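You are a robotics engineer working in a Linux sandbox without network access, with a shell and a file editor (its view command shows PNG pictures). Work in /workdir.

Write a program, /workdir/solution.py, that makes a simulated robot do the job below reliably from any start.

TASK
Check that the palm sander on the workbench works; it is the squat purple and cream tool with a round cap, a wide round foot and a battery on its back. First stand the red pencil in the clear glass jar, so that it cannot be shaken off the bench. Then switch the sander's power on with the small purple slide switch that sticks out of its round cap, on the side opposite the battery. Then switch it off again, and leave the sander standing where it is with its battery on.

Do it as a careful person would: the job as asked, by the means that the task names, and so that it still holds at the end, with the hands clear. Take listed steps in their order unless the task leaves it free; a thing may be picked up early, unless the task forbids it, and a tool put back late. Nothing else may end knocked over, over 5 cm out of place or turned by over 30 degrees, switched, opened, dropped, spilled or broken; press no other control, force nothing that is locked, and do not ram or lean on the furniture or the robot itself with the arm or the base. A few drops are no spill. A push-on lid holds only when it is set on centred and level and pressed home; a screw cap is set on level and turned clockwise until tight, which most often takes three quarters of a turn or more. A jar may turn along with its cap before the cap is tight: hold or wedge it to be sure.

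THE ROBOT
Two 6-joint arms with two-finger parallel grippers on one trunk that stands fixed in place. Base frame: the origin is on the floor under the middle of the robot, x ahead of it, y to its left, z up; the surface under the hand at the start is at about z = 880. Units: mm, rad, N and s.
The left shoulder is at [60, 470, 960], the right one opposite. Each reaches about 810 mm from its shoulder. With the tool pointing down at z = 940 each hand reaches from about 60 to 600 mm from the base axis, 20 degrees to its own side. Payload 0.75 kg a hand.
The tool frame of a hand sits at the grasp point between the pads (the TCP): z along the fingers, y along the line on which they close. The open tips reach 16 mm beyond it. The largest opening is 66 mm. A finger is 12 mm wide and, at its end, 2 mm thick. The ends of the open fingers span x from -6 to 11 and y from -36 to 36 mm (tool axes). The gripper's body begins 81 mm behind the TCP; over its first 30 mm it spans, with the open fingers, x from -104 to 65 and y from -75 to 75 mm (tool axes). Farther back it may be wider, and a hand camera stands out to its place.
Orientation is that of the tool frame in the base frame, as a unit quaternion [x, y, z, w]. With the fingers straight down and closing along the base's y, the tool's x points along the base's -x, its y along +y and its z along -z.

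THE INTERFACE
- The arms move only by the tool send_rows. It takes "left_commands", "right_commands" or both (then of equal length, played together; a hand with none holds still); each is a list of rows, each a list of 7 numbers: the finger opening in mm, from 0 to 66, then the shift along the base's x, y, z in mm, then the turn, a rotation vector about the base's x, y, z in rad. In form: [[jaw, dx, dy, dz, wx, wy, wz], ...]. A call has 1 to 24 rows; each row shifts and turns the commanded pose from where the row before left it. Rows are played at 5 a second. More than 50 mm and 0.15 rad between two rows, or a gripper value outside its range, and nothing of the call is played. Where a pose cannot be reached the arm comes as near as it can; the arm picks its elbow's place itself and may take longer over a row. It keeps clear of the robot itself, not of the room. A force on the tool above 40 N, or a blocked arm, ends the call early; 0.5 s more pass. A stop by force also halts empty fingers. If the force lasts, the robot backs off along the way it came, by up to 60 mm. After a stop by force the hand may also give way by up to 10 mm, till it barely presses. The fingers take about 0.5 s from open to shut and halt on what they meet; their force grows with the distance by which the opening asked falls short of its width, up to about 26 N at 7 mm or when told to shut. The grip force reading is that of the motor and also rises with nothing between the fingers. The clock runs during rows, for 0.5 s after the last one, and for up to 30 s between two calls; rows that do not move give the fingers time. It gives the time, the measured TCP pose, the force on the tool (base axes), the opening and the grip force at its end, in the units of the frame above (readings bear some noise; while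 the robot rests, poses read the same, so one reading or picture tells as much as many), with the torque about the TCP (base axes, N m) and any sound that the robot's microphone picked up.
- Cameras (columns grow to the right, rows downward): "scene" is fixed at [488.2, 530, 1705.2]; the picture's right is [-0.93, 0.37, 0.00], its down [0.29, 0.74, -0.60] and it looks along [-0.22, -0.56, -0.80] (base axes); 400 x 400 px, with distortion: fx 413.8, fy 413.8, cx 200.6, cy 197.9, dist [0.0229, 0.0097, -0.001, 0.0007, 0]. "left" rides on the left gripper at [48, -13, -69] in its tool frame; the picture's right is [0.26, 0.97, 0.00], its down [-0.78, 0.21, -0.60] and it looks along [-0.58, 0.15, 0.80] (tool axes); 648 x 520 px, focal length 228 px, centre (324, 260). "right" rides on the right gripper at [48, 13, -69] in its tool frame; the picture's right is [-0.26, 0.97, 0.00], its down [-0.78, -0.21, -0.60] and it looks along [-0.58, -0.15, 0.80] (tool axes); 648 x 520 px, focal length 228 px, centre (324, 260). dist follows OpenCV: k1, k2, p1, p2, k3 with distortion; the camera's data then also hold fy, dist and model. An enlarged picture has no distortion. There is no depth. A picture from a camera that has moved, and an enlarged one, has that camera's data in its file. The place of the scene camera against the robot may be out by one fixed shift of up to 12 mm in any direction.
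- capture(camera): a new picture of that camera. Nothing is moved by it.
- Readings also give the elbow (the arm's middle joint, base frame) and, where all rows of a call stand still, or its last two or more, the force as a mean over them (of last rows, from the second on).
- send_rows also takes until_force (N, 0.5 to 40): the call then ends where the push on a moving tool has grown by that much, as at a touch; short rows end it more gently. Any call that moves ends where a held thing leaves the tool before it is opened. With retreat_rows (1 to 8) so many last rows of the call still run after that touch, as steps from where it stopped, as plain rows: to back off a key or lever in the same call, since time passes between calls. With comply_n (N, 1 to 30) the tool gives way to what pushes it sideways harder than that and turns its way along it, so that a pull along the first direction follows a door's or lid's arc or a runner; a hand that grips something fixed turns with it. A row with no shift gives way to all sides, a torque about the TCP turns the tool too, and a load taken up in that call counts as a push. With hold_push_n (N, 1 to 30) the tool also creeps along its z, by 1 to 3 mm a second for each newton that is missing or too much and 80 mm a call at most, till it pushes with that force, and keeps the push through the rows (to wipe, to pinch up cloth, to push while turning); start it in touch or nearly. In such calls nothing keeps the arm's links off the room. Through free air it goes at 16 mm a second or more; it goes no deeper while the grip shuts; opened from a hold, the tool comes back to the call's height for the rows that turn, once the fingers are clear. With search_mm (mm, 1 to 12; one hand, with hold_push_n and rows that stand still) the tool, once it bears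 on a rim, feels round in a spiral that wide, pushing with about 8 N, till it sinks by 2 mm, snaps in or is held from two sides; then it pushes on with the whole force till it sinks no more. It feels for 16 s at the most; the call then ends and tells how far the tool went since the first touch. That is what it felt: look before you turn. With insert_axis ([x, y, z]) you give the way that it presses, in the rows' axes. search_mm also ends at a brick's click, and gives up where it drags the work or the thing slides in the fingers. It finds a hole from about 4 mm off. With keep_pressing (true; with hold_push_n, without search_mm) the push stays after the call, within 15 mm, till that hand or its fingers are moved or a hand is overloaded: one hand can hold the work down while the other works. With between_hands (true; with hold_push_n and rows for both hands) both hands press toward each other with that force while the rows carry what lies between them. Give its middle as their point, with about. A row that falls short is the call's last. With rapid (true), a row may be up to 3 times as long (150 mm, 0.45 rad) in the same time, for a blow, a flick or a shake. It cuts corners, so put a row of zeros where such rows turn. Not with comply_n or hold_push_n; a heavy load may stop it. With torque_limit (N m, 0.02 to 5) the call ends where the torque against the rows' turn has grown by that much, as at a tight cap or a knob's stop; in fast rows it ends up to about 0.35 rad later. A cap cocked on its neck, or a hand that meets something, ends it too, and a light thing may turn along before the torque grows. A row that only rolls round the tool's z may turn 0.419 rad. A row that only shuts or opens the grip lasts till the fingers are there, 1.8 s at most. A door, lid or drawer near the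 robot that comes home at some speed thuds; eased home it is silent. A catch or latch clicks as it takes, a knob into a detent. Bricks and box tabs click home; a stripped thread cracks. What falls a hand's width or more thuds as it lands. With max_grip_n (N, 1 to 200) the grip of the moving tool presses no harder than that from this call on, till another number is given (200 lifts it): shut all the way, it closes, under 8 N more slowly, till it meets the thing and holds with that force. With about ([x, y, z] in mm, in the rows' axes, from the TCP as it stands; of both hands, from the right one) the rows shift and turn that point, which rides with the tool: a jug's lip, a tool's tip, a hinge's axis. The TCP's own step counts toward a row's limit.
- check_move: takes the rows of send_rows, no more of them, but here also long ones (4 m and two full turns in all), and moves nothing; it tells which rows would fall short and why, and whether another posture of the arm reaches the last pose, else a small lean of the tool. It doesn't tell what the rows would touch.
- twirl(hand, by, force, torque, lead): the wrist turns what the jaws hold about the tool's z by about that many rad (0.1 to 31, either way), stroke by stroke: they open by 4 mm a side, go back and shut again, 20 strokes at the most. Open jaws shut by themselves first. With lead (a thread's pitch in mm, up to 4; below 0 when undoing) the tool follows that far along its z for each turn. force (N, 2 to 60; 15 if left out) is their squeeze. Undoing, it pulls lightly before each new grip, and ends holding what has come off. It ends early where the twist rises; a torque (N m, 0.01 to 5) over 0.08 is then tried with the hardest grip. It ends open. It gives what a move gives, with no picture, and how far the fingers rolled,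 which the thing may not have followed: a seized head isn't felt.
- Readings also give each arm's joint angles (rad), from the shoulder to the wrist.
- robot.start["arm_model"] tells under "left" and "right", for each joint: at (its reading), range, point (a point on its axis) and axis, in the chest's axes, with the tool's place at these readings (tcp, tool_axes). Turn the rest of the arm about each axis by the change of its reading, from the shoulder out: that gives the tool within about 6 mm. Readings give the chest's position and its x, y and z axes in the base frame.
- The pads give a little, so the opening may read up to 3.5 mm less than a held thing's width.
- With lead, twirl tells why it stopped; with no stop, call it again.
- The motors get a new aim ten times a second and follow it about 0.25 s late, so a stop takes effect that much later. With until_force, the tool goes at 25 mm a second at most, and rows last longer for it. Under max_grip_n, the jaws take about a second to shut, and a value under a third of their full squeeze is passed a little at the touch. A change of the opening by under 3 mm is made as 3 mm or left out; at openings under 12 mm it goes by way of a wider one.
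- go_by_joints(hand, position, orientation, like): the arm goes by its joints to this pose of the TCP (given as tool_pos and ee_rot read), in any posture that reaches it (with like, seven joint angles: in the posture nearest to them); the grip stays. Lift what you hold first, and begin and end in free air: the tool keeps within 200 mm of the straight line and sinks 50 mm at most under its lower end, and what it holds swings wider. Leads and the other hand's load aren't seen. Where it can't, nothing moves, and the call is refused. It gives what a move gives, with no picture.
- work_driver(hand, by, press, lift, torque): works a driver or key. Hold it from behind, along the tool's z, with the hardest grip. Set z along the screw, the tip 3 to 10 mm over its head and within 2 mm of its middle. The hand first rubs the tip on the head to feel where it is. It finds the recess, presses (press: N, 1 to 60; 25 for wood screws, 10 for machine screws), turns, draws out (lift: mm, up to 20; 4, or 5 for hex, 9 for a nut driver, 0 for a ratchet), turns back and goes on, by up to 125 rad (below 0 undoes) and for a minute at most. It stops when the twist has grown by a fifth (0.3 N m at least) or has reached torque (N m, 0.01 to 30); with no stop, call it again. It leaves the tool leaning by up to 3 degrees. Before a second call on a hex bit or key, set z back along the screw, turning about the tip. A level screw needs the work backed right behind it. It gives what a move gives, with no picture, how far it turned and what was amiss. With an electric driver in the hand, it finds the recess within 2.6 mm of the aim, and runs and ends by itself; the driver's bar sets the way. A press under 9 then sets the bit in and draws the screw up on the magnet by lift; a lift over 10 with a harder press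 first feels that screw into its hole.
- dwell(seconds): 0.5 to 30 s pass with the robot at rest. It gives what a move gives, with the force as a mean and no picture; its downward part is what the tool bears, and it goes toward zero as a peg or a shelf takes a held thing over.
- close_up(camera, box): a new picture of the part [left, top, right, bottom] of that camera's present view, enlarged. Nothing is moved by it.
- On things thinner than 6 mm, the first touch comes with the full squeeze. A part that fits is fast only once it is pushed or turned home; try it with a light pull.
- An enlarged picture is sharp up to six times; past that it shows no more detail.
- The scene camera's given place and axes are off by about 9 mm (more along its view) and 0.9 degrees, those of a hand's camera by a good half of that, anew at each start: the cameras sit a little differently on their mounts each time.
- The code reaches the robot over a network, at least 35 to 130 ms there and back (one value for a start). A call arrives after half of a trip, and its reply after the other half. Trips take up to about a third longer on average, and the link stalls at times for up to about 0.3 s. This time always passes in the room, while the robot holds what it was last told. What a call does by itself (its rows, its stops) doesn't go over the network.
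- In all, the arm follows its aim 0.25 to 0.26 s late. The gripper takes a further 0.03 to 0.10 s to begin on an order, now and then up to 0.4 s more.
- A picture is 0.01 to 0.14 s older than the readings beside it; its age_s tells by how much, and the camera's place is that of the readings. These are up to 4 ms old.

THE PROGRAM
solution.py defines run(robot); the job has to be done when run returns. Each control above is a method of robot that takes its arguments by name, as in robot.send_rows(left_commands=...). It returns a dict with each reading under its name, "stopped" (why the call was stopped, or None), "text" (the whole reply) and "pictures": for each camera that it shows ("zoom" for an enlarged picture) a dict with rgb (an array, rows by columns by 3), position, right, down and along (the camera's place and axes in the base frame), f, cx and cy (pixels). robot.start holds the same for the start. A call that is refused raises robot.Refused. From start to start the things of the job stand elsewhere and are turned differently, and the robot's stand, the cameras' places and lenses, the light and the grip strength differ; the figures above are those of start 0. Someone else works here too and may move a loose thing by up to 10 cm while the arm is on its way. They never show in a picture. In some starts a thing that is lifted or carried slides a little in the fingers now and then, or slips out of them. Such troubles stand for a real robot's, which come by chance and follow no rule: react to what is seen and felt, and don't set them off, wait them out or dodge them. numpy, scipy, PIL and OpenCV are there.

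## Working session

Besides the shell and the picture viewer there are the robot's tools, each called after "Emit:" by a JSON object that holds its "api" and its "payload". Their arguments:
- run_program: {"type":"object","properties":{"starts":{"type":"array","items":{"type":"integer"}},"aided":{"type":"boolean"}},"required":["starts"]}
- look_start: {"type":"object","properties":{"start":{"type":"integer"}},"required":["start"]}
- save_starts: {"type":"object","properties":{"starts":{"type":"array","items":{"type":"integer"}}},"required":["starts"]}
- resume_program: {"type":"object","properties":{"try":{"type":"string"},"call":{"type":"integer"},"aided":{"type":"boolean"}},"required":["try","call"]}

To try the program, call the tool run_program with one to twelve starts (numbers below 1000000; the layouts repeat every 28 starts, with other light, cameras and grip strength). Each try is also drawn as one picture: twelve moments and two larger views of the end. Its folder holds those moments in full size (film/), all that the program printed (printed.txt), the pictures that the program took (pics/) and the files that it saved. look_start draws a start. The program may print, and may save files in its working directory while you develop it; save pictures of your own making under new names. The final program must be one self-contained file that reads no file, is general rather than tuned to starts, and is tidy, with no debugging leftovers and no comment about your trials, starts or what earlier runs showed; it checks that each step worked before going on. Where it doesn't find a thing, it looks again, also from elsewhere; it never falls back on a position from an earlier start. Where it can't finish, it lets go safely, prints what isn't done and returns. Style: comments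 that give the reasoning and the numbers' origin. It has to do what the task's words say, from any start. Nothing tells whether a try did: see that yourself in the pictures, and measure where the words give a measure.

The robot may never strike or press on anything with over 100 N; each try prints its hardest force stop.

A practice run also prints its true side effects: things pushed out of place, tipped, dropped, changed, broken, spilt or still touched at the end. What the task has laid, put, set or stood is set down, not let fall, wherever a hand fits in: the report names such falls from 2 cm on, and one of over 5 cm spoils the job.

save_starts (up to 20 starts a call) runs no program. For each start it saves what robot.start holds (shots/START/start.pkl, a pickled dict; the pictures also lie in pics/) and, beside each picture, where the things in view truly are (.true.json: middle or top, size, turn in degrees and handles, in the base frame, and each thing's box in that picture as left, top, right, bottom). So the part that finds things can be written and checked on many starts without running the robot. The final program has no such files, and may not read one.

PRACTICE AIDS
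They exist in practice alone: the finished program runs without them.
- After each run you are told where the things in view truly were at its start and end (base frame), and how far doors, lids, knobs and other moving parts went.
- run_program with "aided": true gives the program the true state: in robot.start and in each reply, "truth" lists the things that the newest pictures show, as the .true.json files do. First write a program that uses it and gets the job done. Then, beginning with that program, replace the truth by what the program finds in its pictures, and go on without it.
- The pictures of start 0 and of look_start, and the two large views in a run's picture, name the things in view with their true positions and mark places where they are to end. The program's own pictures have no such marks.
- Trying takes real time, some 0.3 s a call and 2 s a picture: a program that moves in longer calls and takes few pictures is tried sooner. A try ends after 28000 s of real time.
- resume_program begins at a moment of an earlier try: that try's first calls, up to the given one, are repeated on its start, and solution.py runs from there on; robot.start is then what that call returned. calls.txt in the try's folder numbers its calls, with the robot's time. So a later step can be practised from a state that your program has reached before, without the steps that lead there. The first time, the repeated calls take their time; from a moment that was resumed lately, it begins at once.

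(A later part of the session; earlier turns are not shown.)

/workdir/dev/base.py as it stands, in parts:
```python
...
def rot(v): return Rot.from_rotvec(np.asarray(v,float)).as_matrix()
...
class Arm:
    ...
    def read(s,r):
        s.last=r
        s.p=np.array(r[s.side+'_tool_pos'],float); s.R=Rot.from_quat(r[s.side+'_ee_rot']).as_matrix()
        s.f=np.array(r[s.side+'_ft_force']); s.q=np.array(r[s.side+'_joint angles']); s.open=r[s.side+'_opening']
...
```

View /workdir/pics/m.png

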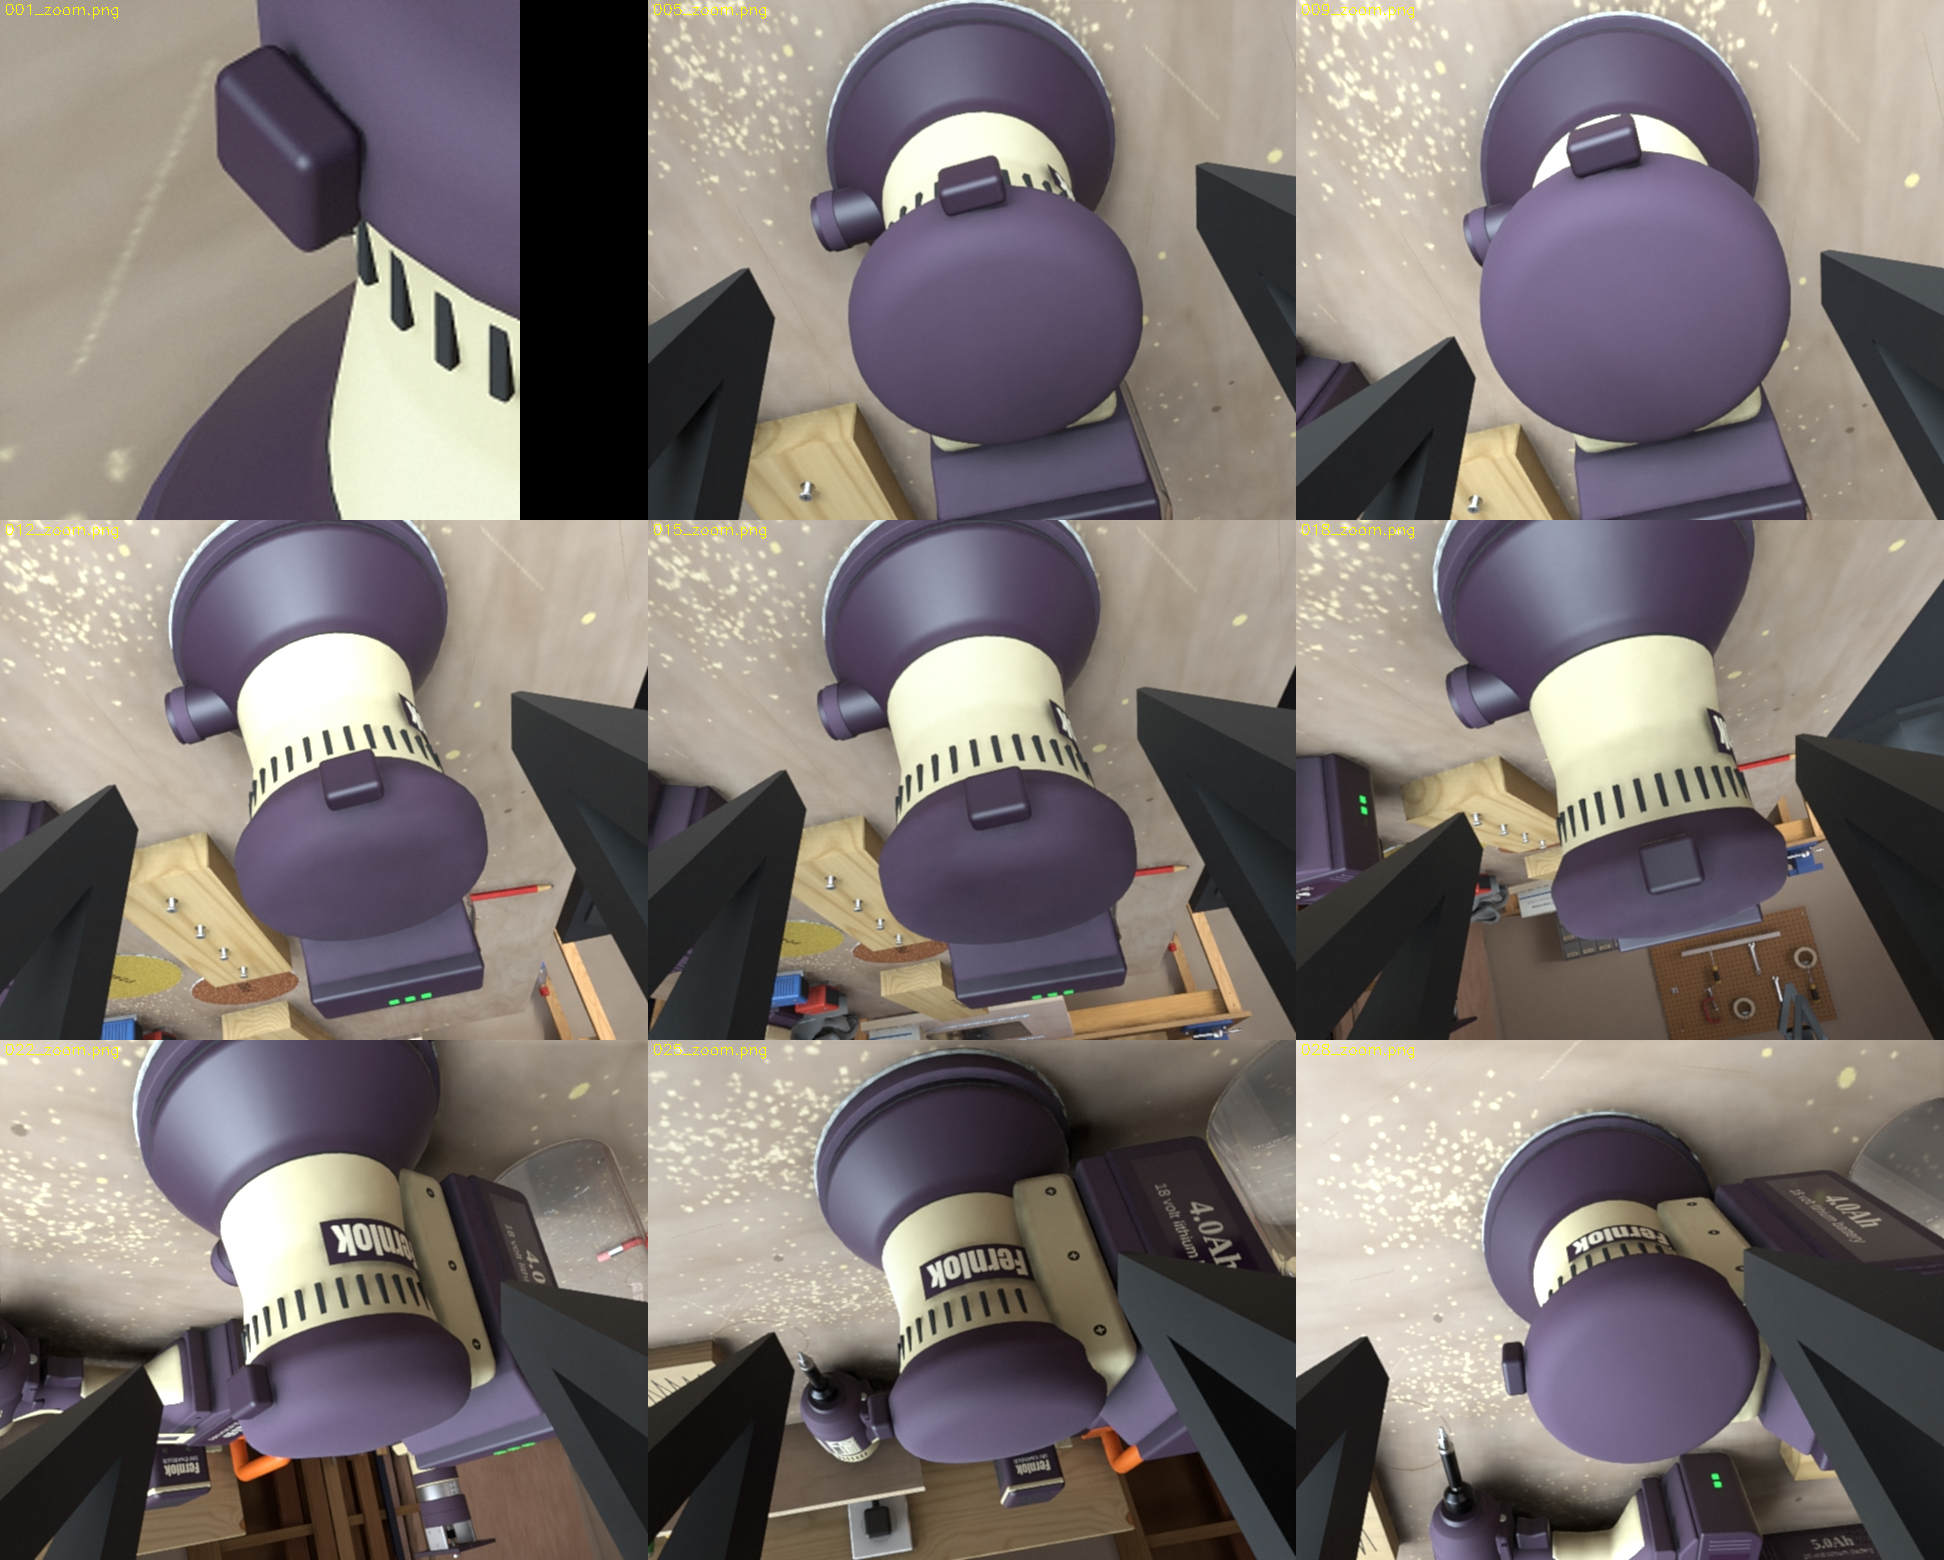

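```bash
cd /workdir/dev && cat > kin.py <<'E'
class Chain:
    def __init__(s, start, side):
        m=start['arm_model'][side]; keep=[i for i,a in enumerate(m['axis']) if np.linalg.norm(a)>0.5]
        s.keep=keep
        C=np.array(start['chest axes'],float).T; c=np.array(start['chest position'],float)
        s.q0=np.array(m['at'])[keep]; s.lim=np.array(m['range'])[keep]
        s.pt=np.array(m['point'])[keep]@C.T+c; ax=np.array(m['axis'])[keep]@C.T; s.ax=ax/np.linalg.norm(ax,axis=1)[:,None]
        s.tcp=C@np.array(m['tcp'])+c; s.R0=Rot.from_matrix(C@np.array(m['tool_axes']).T).as_matrix()
    def fk(s,q):
        R=np.eye(3); t=np.zeros(3); P=[]; A=[]
        for i in range(len(q)):
            P.append(R@s.pt[i]+t); A.append(R@s.ax[i])
            Ri=rot(s.ax[i]*(q[i]-s.q0[i])); t=R@(s.pt[i]-Ri@s.pt[i])+t; R=R@Ri
        p=R@s.tcp+t; P=np.array(P); A=np.array(A)
        J=np.vstack([np.cross(A,p-P).T,A.T])
        return p,R@s.R0,J,P
    def ik(s,p,R,q,n=30):
        q=np.array(q,float)
        W=np.array([1,1,1,200,200,200.])
        for _ in range(n):
            p1,R1,J,_=s.fk(q); e=np.r_[p-p1,Rot.from_matrix(R@R1.T).as_rotvec()]*W
            if np.linalg.norm(e)<0.01: break
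            J=J*W[:,None]; d=np.linalg.solve(J.T@J+25*np.eye(6),J.T@e)
            q=np.clip(q+d*min(1,0.4/np.abs(d).max()),s.lim[:,0],s.lim[:,1])
        return q,np.linalg.norm(e)
E
cat > a1.py <<'E'
exec(open('base.py').read()); exec(open('kin.py').read())
log=pickle.load(open('../runs/005_start2/log.pkl','rb'))
st=log[0][2]; ch=Chain(st,'right')
qp=None
for tag,k,r in log:
    if k!='move': continue
    q=np.array(r['right_joint angles'])[ch.keep]
    p,R,J,_=ch.fk(q); Rr=Rot.from_quat(r['right_ee_rot']).as_matrix()
    qc,e=ch.ik(r['cp'],r['cR'],q)
    tau=J.T@np.r_[np.array(r['right_ft_force'])/1000,r['right_moment']]
    print(tag,'fk-read',p-r['right_tool_pos'],'lag(mrad)',np.round((qc-q)*1000),'dq',np.round((q-qp)*1000) if qp is not None else '', 'tau',tau)
    qp=q
E
python3 a1.py
```

```text
m fk-read [-0.01 -0.1  -0.29] lag(mrad) [  8. -23.  15. -15. -27.  -3.] dq  tau [ 0.07 -1.46 -4.88 -0.03 -3.06  0.08]
m fk-read [-0.35 -0.23  0.4 ] lag(mrad) [ 11.   6.  -4. -16. -29.   4.] dq [  85.  200. -193.    2.  -14.   81.] tau [-0.11  2.86  6.72 -0.24  5.19  0.03]
m fk-read [-0.51  0.05 -0.86] lag(mrad) [ 10.   3.  -6. -16. -20.   4.] dq [  58.  133. -150.    0.   12.   57.] tau [-0.31  3.9   7.12 -0.26  5.3  -0.  ]
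m fk-read [-0.23 -0.6   0.56] lag(mrad) [  6. -38.  25.  -5. -38.   2.] dq [-246. -379.  661.  284. -442. -274.] tau [-1.38 -0.34 -5.62  0.16 -4.06  0.03]
m fk-read [-0.31 -0.11  0.44] lag(mrad) [ 18.  10.  11. -13. -35.  11.] dq [  29.   -2.   84.    9. -125.   -5.] tau [-0.32 -3.16 -3.02  0.25 -0.56 -0.  ]
m fk-read [-0.28  0.02  0.41] lag(mrad) [  5. -31.  17.  12. -41.  -5.] dq [-169.  -52.  314.  525. -231. -485.] tau [-2.06  0.63 -4.52  0.78 -3.07 -0.07]
m fk-read [-0.59 -0.37 -0.05] lag(mrad) [ 19.  -7.  -2. -53.  -4.  64.] dq [ 456. -323.  257. -918. -462. 1654.] tau [-0.59  0.37 -3.97 -0.18 -2.59  0.06]
m fk-read [ 0.12 -0.46 -0.14] lag(mrad) [  3.  28. -29.  -3.  10.  10.] dq [ 298.  236. -353. -396.  535. 1006.] tau [-2.15  1.29  5.35  0.52  3.03  0.07]
m fk-read [-0.46  0.09 -0.47] lag(mrad) [ -4.  28. -36.   4.  16.  -4.] dq [-272.  291. -698.  477.  658. -409.] tau [0.41 2.66 6.18 0.05 3.98 0.05]
m fk-read [-0.39 -0.09 -0.1 ] lag(mrad) [  8.   7.  14.   4. -34.  -5.] dq [ -639.  -352.   763.   802.  -532. -2246.] tau [ 0.55 -2.33 -1.99  0.8  -0.29 -0.07]
step fk-read [-0.47  0.18 -0.2 ] lag(mrad) [ 11.   4.   3.  -3. -38.  -2.] dq [-5. 12.  0.  6.  7. -3.] tau [ 1.9   0.34  3.61 -0.89  2.04 -0.02]
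step fk-read [-0.14  0.21  0.37] lag(mrad) [ 13.   4.   3.  -3. -40.  -2.] dq [ -4.  10. -11.   0.   5.   0.] tau [ 2.61  0.45  4.61 -0.96  2.75  0.01]
step fk-read [-0.37  0.23  0.21] lag(mrad) [ 11.   2.   6.  -3. -41.  -2.] dq [ -1.  11. -14.   0.   4.   0.] tau [ 2.66  0.64  4.62 -0.97  2.65  0.01]
step fk-read [-0.12 -0.01 -0.09] lag(mrad) [ 11.   1.   4.  -4. -40.  -2.] dq [ -2.  10. -10.   0.   2.   0.] tau [ 2.71  0.66  5.12 -1.18  2.98 -0.02]
step fk-read [-0.08  0.59  0.65] lag(mrad) [  9.   4.   5.  -4. -39.  -2.] dq [  0.   7. -13.   0.   3.   0.] tau [ 2.83  0.47  4.85 -0.91  2.94 -0.  ]
step fk-read [-0.12  0.31 -0.21] lag(mrad) [ 11.   2.   8.  -5. -41.  -2.] dq [ -4.  11. -14.   0.   5.   0.] tau [ 2.86  0.41  4.94 -1.03  3.02 -0.06]
step fk-read [-0.03  0.36  0.12] lag(mrad) [ 13.  -7.  20.  -4. -44.  -2.] dq [ 0.  0. -1.  0.  0.  0.] tau [-0.04 -0.89 -1.32  0.46 -0.34 -0.03]
step fk-read [0.07 0.07 0.51] lag(mrad) [ 15. -17.  24.  -4. -48.  -2.] dq [0. 0. 8. 0. 0. 0.] tau [-1.58 -1.05 -3.67  0.85 -1.73 -0.  ]
step fk-read [-0.4  -0.1  -0.12] lag(mrad) [ 17. -26.  22.  -3. -48.  -2.] dq [ 0.  0. 14.  0. -3.  0.] tau [-2.26 -0.05 -4.1   0.74 -2.59 -0.03]
step fk-read [-0.57  0.36  0.33] lag(mrad) [ 18. -31.  22.  -3. -49.  -2.] dq [ 2. -4. 11.  0. -2.  0.] tau [-2.97  0.62 -4.72  0.8  -3.49  0.04]
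step fk-read [-0.13  0.36  0.07] lag(mrad) [ 18. -33.  23.  -3. -50.  -2.] dq [ 2. -8. 10.  0. -2.  0.] tau [-2.92  0.56 -4.76  0.7  -3.39 -0.05]
step fk-read [-0.53  0.27  0.49] lag(mrad) [ 18. -29.  21.  -2. -50.   0.] dq [  2. -13.  13.   0.  -3.  -2.] tau [-2.94  0.53 -4.53  0.64 -3.22 -0.04]
step fk-read [-0.47  0.39  0.06] lag(mrad) [ 18. -33.  24.  -2. -49.   0.] dq [ 3. -5.  8.  0. -4.  0.] tau [-3.18  0.51 -4.63  0.6  -3.26 -0.02]
step fk-read [-0.72 -0.03 -0.24] lag(mrad) [ 18. -33.  22.  -2. -49.   1.] dq [ 2. -9. 13.  0. -3.  0.] tau [-3.21  0.59 -4.81  0.59 -3.43 -0.04]
step fk-read [-0.38  0.09  0.59] lag(mrad) [ 19. -33.  23.  -1. -48.   1.] dq [  2. -10.  10.   0.  -4.   0.] tau [-2.76  0.47 -4.48  0.61 -3.1  -0.04]
step fk-read [-0.31 -0.23 -0.13] lag(mrad) [ 20. -33.  22.  -1. -47.   2.] dq [ 1. -9. 12.  0. -3.  0.] tau [-2.94  0.74 -4.52  0.52 -3.26 -0.06]
step fk-read [-0.17 -0.31 -0.18] lag(mrad) [ 21. -32.  22.  -1. -48.   3.] dq [  2. -10.  11.   0.  -2.   0.] tau [-2.94  0.51 -4.5   0.53 -3.13 -0.03]
step fk-read [ 0.   -0.02  0.34] lag(mrad) [ 19. -30.  22.  -0. -48.   3.] dq [  4. -11.  10.   0.  -3.   0.] tau [-2.82  0.53 -4.32  0.48 -2.97 -0.08]
step fk-read [-0.42 -0.13 -0.03] lag(mrad) [ 16. -20.  10.  -1. -45.   1.] dq [ 1. -1.  2.  0.  0.  2.] tau [-0.15  1.95  1.85 -1.01 -0.03 -0.09]
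step fk-read [-0.63  0.09 -0.24] lag(mrad) [ 13. -11.   3.  -1. -42.  -0.] dq [ 0.  0. -4.  0.  0.  0.] tau [ 1.44  1.54  3.82 -1.15  1.62 -0.02]
step fk-read [-0.4   0.06  0.48] lag(mrad) [ 11.  -2.   4.  -1. -40.  -1.] dq [  0.   0. -12.   0.   0.   0.] tau [ 2.31  0.95  4.51 -1.06  2.29 -0.01]
step fk-read [-0.69 -0.04  0.07] lag(mrad) [ 11.   3.   3.  -3. -40.  -1.] dq [ -3.   5. -10.   1.   3.   0.] tau [ 2.06  0.52  4.61 -1.17  2.57 -0.02]
step fk-read [-0.33  0.22  0.32] lag(mrad) [ 11.   3.   3.  -3. -39.  -2.] dq [ -2.   9. -11.   0.   2.   0.] tau [ 2.64  0.46  4.7  -0.98  2.73  0.01]
step fk-read [-0.82  0.31 -0.2 ] lag(mrad) [ 11.   4.   2.  -3. -41.  -2.] dq [ -3.   8. -10.   0.   5.   0.] tau [ 2.05  0.55  4.81 -1.21  2.68  0.03]
step fk-read [-0.41  0.02 -0.12] lag(mrad) [ 18.   3.   4.  -4. -46.   3.] dq [ 1.  4. -5.  0.  0.  1.] tau [ 1.56  0.59  4.7  -1.31  3.1  -0.01]
step fk-read [-0.31 -0.19  0.05] lag(mrad) [ 18.   3.   5.  -4. -46.   3.] dq [ 9.  3. -4.  0. -5.  7.] tau [ 2.02  0.68  4.89 -1.21  3.27 -0.04]
step fk-read [-0.61  0.05 -0.19] lag(mrad) [ 19.   4.   3.  -4. -48.   5.] dq [ 7.  2. -2. -1. -4.  4.] tau [ 1.6   0.49  4.15 -1.07  2.86 -0.06]
step fk-read [-0.75  0.3  -0.04] lag(mrad) [ 18.   3.   3.  -5. -48.   4.] dq [ 9.  3. -3.  0. -5.  7.] tau [ 1.68  0.63  4.93 -1.3   3.31 -0.01]
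step fk-read [-0.15  0.38 -0.37] lag(mrad) [ 18.   2.   3.  -5. -48.   4.] dq [ 7.  4. -4.  0. -5.  7.] tau [ 1.53  0.52  4.94 -1.36  3.34 -0.04]
step fk-read [-0.35 -0.05 -0.33] lag(mrad) [ 19.   4.   2.  -6. -48.   5.] dq [ 7.  2. -3.  0. -5.  5.] tau [ 1.26  0.68  4.82 -1.4   3.15 -0.05]
step fk-read [-0.75  0.15 -0.43] lag(mrad) [ 11.   0.   6.  -5. -43.   1.] dq [ 0.  0.  0.  0.  0. -2.] tau [ 1.17 -0.2   2.08 -0.32  1.45  0.07]
step fk-read [-0.49 -0.03 -0.15] lag(mrad) [ 13.  -3.  10.  -5. -41.  -1.] dq [-9.  0.  0.  0.  3. -5.] tau [ 0.68 -0.16  0.61 -0.    0.24  0.03]
step fk-read [-0.95  0.22 -0.08] lag(mrad) [ 10.  -5.  13.  -4. -40.  -3.] dq [-5.  0.  0.  0.  4. -4.] tau [ 0.92 -0.32  0.19  0.24  0.09  0.03]
step fk-read [-0.54  0.21 -0.21] lag(mrad) [ 11.  -8.  17.  -3. -39.  -1.] dq [-9.  0.  0.  0.  5. -8.] tau [ 0.28 -0.72 -2.05  0.84 -1.22 -0.  ]
step fk-read [ 0.13 -0.36  0.11] lag(mrad) [ 11. -11.  20.  -4. -37.  -3.] dq [-9.  0.  0.  1.  3. -5.] tau [-1.04 -1.16 -3.24  0.88 -1.89  0.04]
step fk-read [-0.43  0.21  0.31] lag(mrad) [ 11. -14.  21.  -3. -41.  -2.] dq [-8.  0.  2.  0.  9. -7.] tau [-0.96 -0.1  -2.69  0.65 -2.09  0.  ]
step fk-read [-0.33  0.22 -0.13] lag(mrad) [ 10. -16.  20.  -3. -39.  -2.] dq [-7.  0.  5.  0.  4. -6.] tau [-0.43 -0.45 -2.93  0.89 -1.97 -0.04]
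step fk-read [-0.43  0.27  0.16] lag(mrad) [ 11. -19.  23.  -2. -42.  -4.] dq [-9.  0.  0.  0.  8. -5.] tau [-0.88 -0.12 -3.    0.83 -2.26  0.01]
step fk-read [-0.49 -0.1  -0.12] lag(mrad) [ 10. -22.  23.  -2. -40.  -5.] dq [-7.  0.  3.  0.  4. -5.] tau [-1.23 -0.45 -3.81  0.98 -2.65 -0.  ]
step fk-read [ 0.01 -0.12 -0.01] lag(mrad) [ 13. -24.  25.  -2. -42.  -4.] dq [-11.   0.   0.   0.   7.  -7.] tau [-1.58 -0.03 -3.81  0.88 -2.9   0.05]
step fk-read [-0.66 -0.02 -0.44] lag(mrad) [ 12. -26.  21.  -1. -41.  -1.] dq [-8.  0.  7.  0.  5. -9.] tau [-1.4  -0.01 -3.86  0.92 -2.93 -0.01]
step fk-read [-0.37  0.1  -0.5 ] lag(mrad) [ 13. -29.  20.  -1. -40.  -1.] dq [-9.  0.  4.  0.  4. -7.] tau [-1.95 -0.03 -4.64  1.03 -3.44 -0.  ]
step fk-read [-0.49  0.23  0.47] lag(mrad) [ 19. -24.  17.  -1. -46.   2.] dq [ 2. -2.  0.  0.  1.  4.] tau [-1.35  0.83 -2.11  0.25 -1.91 -0.06]
step fk-read [-0.16  0.08  0.36] lag(mrad) [ 20. -22.  14.  -2. -49.   3.] dq [ 8.  0.  0.  0. -3.  5.] tau [-1.29  1.06 -1.07 -0.13 -1.06 -0.02]
step fk-read [-0.38  0.28  0.04] lag(mrad) [ 19. -20.  12.  -2. -49.   4.] dq [ 9.  0.  0.  0. -5.  5.] tau [-0.74  1.33  0.29 -0.5  -0.3  -0.04]
step fk-read [-0.07  0.    0.22] lag(mrad) [ 20. -17.   9.  -2. -49.   1.] dq [ 7.  0.  0.  0. -6.  9.] tau [ 0.23  1.74  2.62 -1.05  1.05 -0.06]
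step fk-read [-0.14 -0.09 -0.19] lag(mrad) [ 19. -14.   6.  -3. -47.   5.] dq [ 9.  0.  0.  0. -7.  3.] tau [-0.05  1.37  1.62 -0.76  0.64 -0.02]
step fk-read [-0.07  0.01  0.05] lag(mrad) [ 20. -12.   4.  -3. -50.   4.] dq [ 7.  0. -2.  0. -3.  7.] tau [ 0.52  1.59  3.45 -1.22  1.72 -0.01]
step fk-read [-0.37  0.17 -0.03] lag(mrad) [ 18. -14.   1.  -6. -41.   5.] dq [ 2.  0. -5.  0. -2.  7.] tau [ 1.15  2.05  3.88 -1.07  1.37  0.01]
step fk-read [-0.44  0.09  0.17] lag(mrad) [ 17. -15.   2.  -5. -41.   5.] dq [ 1.  0. -9. -3.  7.  7.] tau [ 1.07  2.13  3.46 -0.88  0.93  0.03]
step fk-read [-0.39  0.13 -0.14] lag(mrad) [ 17. -17.   1.  -5. -38.   3.] dq [ 0.  0. -7. -2.  4.  9.] tau [ 0.48  2.91  4.   -1.4   0.77 -0.03]
step fk-read [-0.3  -0.08 -0.07] lag(mrad) [ 17. -19.   5.  -5. -39.   1.] dq [  0.   0. -12.  -3.   8.  10.] tau [ 0.37  2.63  3.73 -1.31  0.77  0.03]
step fk-read [-0.31 -0.09 -0.64] lag(mrad) [ 17. -20.   6.  -5. -38.   2.] dq [ 0.  0. -9. -2.  6.  6.] tau [ 0.49  2.47  3.58 -1.18  0.79  0.02]
step fk-read [ 0.07 -0.15  0.18] lag(mrad) [ 17. -22.   6.  -5. -40.   4.] dq [ 0.  0. -9. -2.  8.  5.] tau [ 0.79  2.43  3.65 -1.11  0.93  0.  ]
step fk-read [-0.15 -0.21  0.76] lag(mrad) [ 17. -18.  15.  -3. -46.  -3.] dq [ 0. -2.  0.  0.  0.  0.] tau [-0.92  1.07 -0.58  0.01 -0.76  0.06]
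step fk-read [-0.16 -0.19  0.3 ] lag(mrad) [ 17. -17.  23.  -1. -46.  -5.] dq [ 0.  0.  0.  0. -7. -5.] tau [-1.49 -0.34 -2.67  0.52 -1.4   0.02]
step fk-read [-0.6   0.06  0.26] lag(mrad) [ 15. -15.  24.   2. -45.  -6.] dq [ 2.  0.  7.  0. -8. -7.] tau [-1.81 -0.58 -3.41  0.58 -1.81  0.01]
step fk-read [-0.32  0.14  0.67] lag(mrad) [ 15. -13.  25.   2. -48.  -4.] dq [ 0.  0.  7.  2. -4. -9.] tau [-1.39 -0.92 -3.54  0.79 -1.65  0.02]
step fk-read [-0.49  0.18  0.09] lag(mrad) [ 15. -12.  22.   2. -46.  -2.] dq [ 0.  0. 11.  2. -9. -9.] tau [-1.44 -1.25 -3.54  0.76 -1.48 -0.02]
step fk-read [-0.6  -0.06 -0.19] lag(mrad) [ 15. -10.  21.   4. -46.  -3.] dq [ 0.  0.  9.  1. -7. -7.] tau [-1.65 -0.91 -3.31  0.61 -1.5  -0.  ]
step fk-read [-0.76 -0.   -0.19] lag(mrad) [ 15.  -8.  22.   4. -48.  -5.] dq [ 0.  0.  7.  2. -5. -5.] tau [-1.07 -1.29 -3.54  0.84 -1.42 -0.04]
step fk-read [-0.43  0.01 -0.04] lag(mrad) [ 15.  -6.  18.   3. -44.  -3.] dq [  0.   0.  12.   4. -10. -10.] tau [-0.7  -1.4  -3.03  0.8  -0.97 -0.  ]
step fk-read [-0.52  0.1  -0.1 ] lag(mrad) [ 15.  -4.  19.   2. -44.  -5.] dq [ 0.  0.  7.  3. -7. -6.] tau [-0.73 -1.62 -3.2   0.89 -0.93 -0.02]
step fk-read [-0.12 -0.07  0.19] lag(mrad) [ 15.  -1.  19.   3. -45.  -2.] dq [  0.   0.   7.   2.  -6. -10.] tau [-0.82 -2.3  -3.15  0.85 -0.59 -0.03]
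step fk-read [-0.34 -0.09  0.02] lag(mrad) [ 15.   1.  20.   3. -44.  -6.] dq [ 0.  0.  7.  3. -8. -4.] tau [-0.95 -1.87 -2.86  0.63 -0.65 -0.05]
step fk-read [-0.36 -0.18  0.41] lag(mrad) [ 15.   3.  20.   4. -44.  -6.] dq [ 0.  0.  7.  2. -6. -7.] tau [-0.81 -2.19 -2.6   0.63 -0.29 -0.05]
step fk-read [-0.36 -0.23  0.29] lag(mrad) [ 15.   1.  12.   1. -38.   1.] dq [0. 0. 1. 0. 0. 0.] tau [ 0.45 -0.3   1.1  -0.37  0.6  -0.05]
step fk-read [-0.26 -0.41  0.21] lag(mrad) [ 15.  -1.   5.  -2. -37.  -0.] dq [ 0.  0. -1.  0.  6.  9.] tau [ 1.7   1.15  4.8  -1.23  2.29  0.  ]
step fk-read [ 0.06 -0.44  0.37] lag(mrad) [ 15.  -4.   7.  -3. -38.   0.] dq [ 0.  0. -9. -2.  8.  7.] tau [ 1.83  1.19  4.15 -0.93  1.91 -0.01]
step fk-read [-0.51  0.33  0.77] lag(mrad) [ 13.  -6.   3.  -5. -35.   3.] dq [ 2.  0. -4.  0.  4.  5.] tau [ 1.26  1.51  4.53 -1.26  1.89  0.01]
step fk-read [-0.7   0.42  0.59] lag(mrad) [ 13.  -8.   0.  -5. -38.   2.] dq [ 0.  0. -5. -3.  9.  9.] tau [ 0.97  2.01  4.14 -1.22  1.37  0.02]
step fk-read [-0.61  0.25  0.24] lag(mrad) [ 13. -10.   4.  -3. -38.   0.] dq [  0.   0. -12.  -4.   7.   9.] tau [ 1.08  2.    4.23 -1.21  1.45  0.03]
```

```bash
cd /workdir/dev && cat > vis0.py <<'E'
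from scipy.optimize import least_squares
from scipy.ndimage import map_coordinates
class View:
    def __init__(s,p):
        s.rgb=np.asarray(p['rgb']); s.f=float(p['f']); s.fy=float(p.get('fy',p['f'])); s.c=np.array([p['cx'],p['cy']],float)
        s.pos=np.array(p['position'],float)
        s.R=Rot.from_matrix(np.array([p['right'],p['down'],p['along']],float).T).as_matrix()
        s.h,s.w=s.rgb.shape[:2]
    def px(s,P):
        c=(np.asarray(P,float)-s.pos)@s.R
        return c[...,:2]/c[...,2:]*[s.f,s.fy]+s.c
    def ray(s,uv):
        uv=(np.asarray(uv,float)-s.c)/[s.f,s.fy]
        d=np.concatenate([uv,np.ones(uv.shape[:-1]+(1,))],-1)@s.R.T
        return d/np.linalg.norm(d,axis=-1,keepdims=True)
    def on_plane(s,uv,z):
        d=s.ray(uv); return s.pos+d*((z-s.pos[2])/d[...,2:])
E
cat > a2.py <<'E'
exec(open('base.py').read()); exec(open('vis0.py').read())
log=pickle.load(open('../runs/004_start2/log.pkl','rb'))
v=View(log[1][2]['pictures']['zoom'])
im=cv2.resize(v.rgb,None,fx=3,fy=3,interpolation=cv2.INTER_CUBIC)[...,::-1].copy()
ph=np.linspace(0,2*np.pi,200)
for r,z in [(62.5,0),(61.5,9),(36,50),(38,108),(42,122),(30,140)]:
    P=np.c_[400+r*np.cos(ph),-80+r*np.sin(ph),880+z+0*ph]
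    for u in v.px(P): cv2.circle(im,tuple(((u+.5)*3).astype(int)),1,(0,255,0),-1)
cv2.imwrite('../pics/m.png',im)
log=pickle.load(open('../runs/005_start2/log.pkl','rb'))
for tag,k,r in log:
    if k=='right':
        for n,p in r['pictures'].items(): print(tag,n,{a:b for a,b in p.items() if a!='rgb'},p['rgb'].shape); print([ (t['name'],t.get('box')) for t in r['truth'] if 'sand' in t['name']], r['text'])
E
python3 a2.py | head -20
```

```text
a right {'position': array([ 387. , -193.8, 1150.3]), 'right': array([-0.97,  0.26,  0.03]), 'down': array([0.23, 0.78, 0.58]), 'along': array([ 0.13,  0.57, -0.81]), 'f': 228.3, 'cx': 324.0, 'cy': 260.0, 'age_s': 0.045} (520, 648, 3)
[('sander switch', None), ('palm sander', None), ('medium sanding disc', None), ('coarse sanding disc', None)] taken
az zoom {'position': array([ 387.1, -193.8, 1150.3]), 'right': array([-0.97,  0.26,  0.03]), 'down': array([0.23, 0.78, 0.58]), 'along': array([ 0.13,  0.57, -0.81]), 'f': 638.3, 'cx': 293.2, 'cy': 318.7, 'age_s': 0.025} (520, 648, 3)
[('sander switch', None), ('palm sander', None), ('medium sanding disc', None), ('coarse sanding disc', None)] 2.80 times; it has an f, cx and cy of its own
b right {'position': array([ 388.3, -153.3, 1130.1]), 'right': array([-0.97,  0.26,  0.03]), 'down': array([0.22, 0.78, 0.59]), 'along': array([ 0.13,  0.57, -0.81]), 'f': 228.3, 'cx': 324.0, 'cy': 260.0, 'age_s': 0.032} (520, 648, 3)
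[('sander switch', None), ('palm sander', None), ('medium sanding disc', None), ('coarse sanding disc', None)] taken
bz zoom {'position': array([ 388.3, -153.2, 1130.1]), 'right': array([-0.97,  0.26,  0.03]), 'down': array([0.22, 0.78, 0.59]), 'along': array([ 0.13,  0.57, -0.81]), 'f': 523.0, 'cx': 316.0, 'cy': 378.0, 'age_s': 0.032} (520, 648, 3)
[('sander switch', None), ('palm sander', None), ('medium sanding disc', None), ('coarse sanding disc', None)] 2.29 times; it has an f, cx and cy of its own
c right {'position': array([ 392.9, -249.3, 1099.6]), 'right': array([-0.96,  0.24,  0.13]), 'down': array([0.24, 0.54, 0.8 ]), 'along': array([ 0.12,  0.81, -0.58]), 'f': 228.3, 'cx': 324.0, 'cy': 260.0, 'age_s': 0.039} (520, 648, 3)
[('sander switch', None), ('palm sander', None), ('medium sanding disc', None), ('coarse sanding disc', None)] taken
cz zoom {'position': array([ 392.9, -249.4, 1099.4]), 'right': array([-0.96,  0.24,  0.13]), 'down': array([0.24, 0.54, 0.81]), 'along': array([ 0.12,  0.81, -0.58]), 'f': 565.3, 'cx': 285.6, 'cy': 309.5, 'age_s': 0.043} (520, 648, 3)
[('sander switch', None), ('palm sander', None), ('medium sanding disc', None)] 2.48 times; it has an f, cx and cy of its own
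d right {'position': array([ 388.6, -235.8, 1075.1]), 'right': array([-0.97,  0.24,  0.1 ]), 'down': array([0.22, 0.52, 0.82]), 'along': array([ 0.14,  0.82, -0.56]), 'f': 228.3, 'cx': 324.0, 'cy': 260.0, 'age_s': 0.049} (520, 648, 3)
[('sander switch', None), ('palm sander', None), ('medium sanding disc', None), ('coarse sanding disc', None)] taken
dz zoom {'position': array([ 388.7, -235.7, 1074.8]), 'right': array([-0.97,  0.24,  0.1 ]), 'down': array([0.22, 0.52, 0.82]), 'along': array([ 0.14,  0.82, -0.56]), 'f': 500.9, 'cx': 288.9, 'cy': 289.6, 'age_s': 0.04} (520, 648, 3)
[('sander switch', None), ('palm sander', None), ('medium sanding disc', None), ('coarse sanding disc', None)] 2.19 times; it has an f, cx and cy of its own
e right {'position': array([ 389.4, -255.1, 1016.9]), 'right': array([-0.96,  0.16,  0.22]), 'down': array([0.25, 0.15, 0.96]), 'along': array([ 0.12,  0.98, -0.18]), 'f': 228.3, 'cx': 324.0, 'cy': 260.0, 'age_s': 0.038} (520, 648, 3)
[('sander switch', None), ('palm sander', None), ('medium sanding disc', None), ('coarse sanding disc', None)] taken
ez zoom {'position': array([ 389.3, -255. , 1016.9]), 'right': array([-0.96,  0.16,  0.22]), 'down': array([0.25, 0.14, 0.96]), 'along': array([ 0.12,  0.98, -0.18]), 'f': 473.0, 'cx': 310.5, 'cy': 329.4, 'age_s': 0.038} (520, 648, 3)
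[('sander switch', None), ('palm sander', None), ('medium sanding disc', None), ('coarse sanding disc', None)] 2.07 times; it has an f, cx and cy of its own
```

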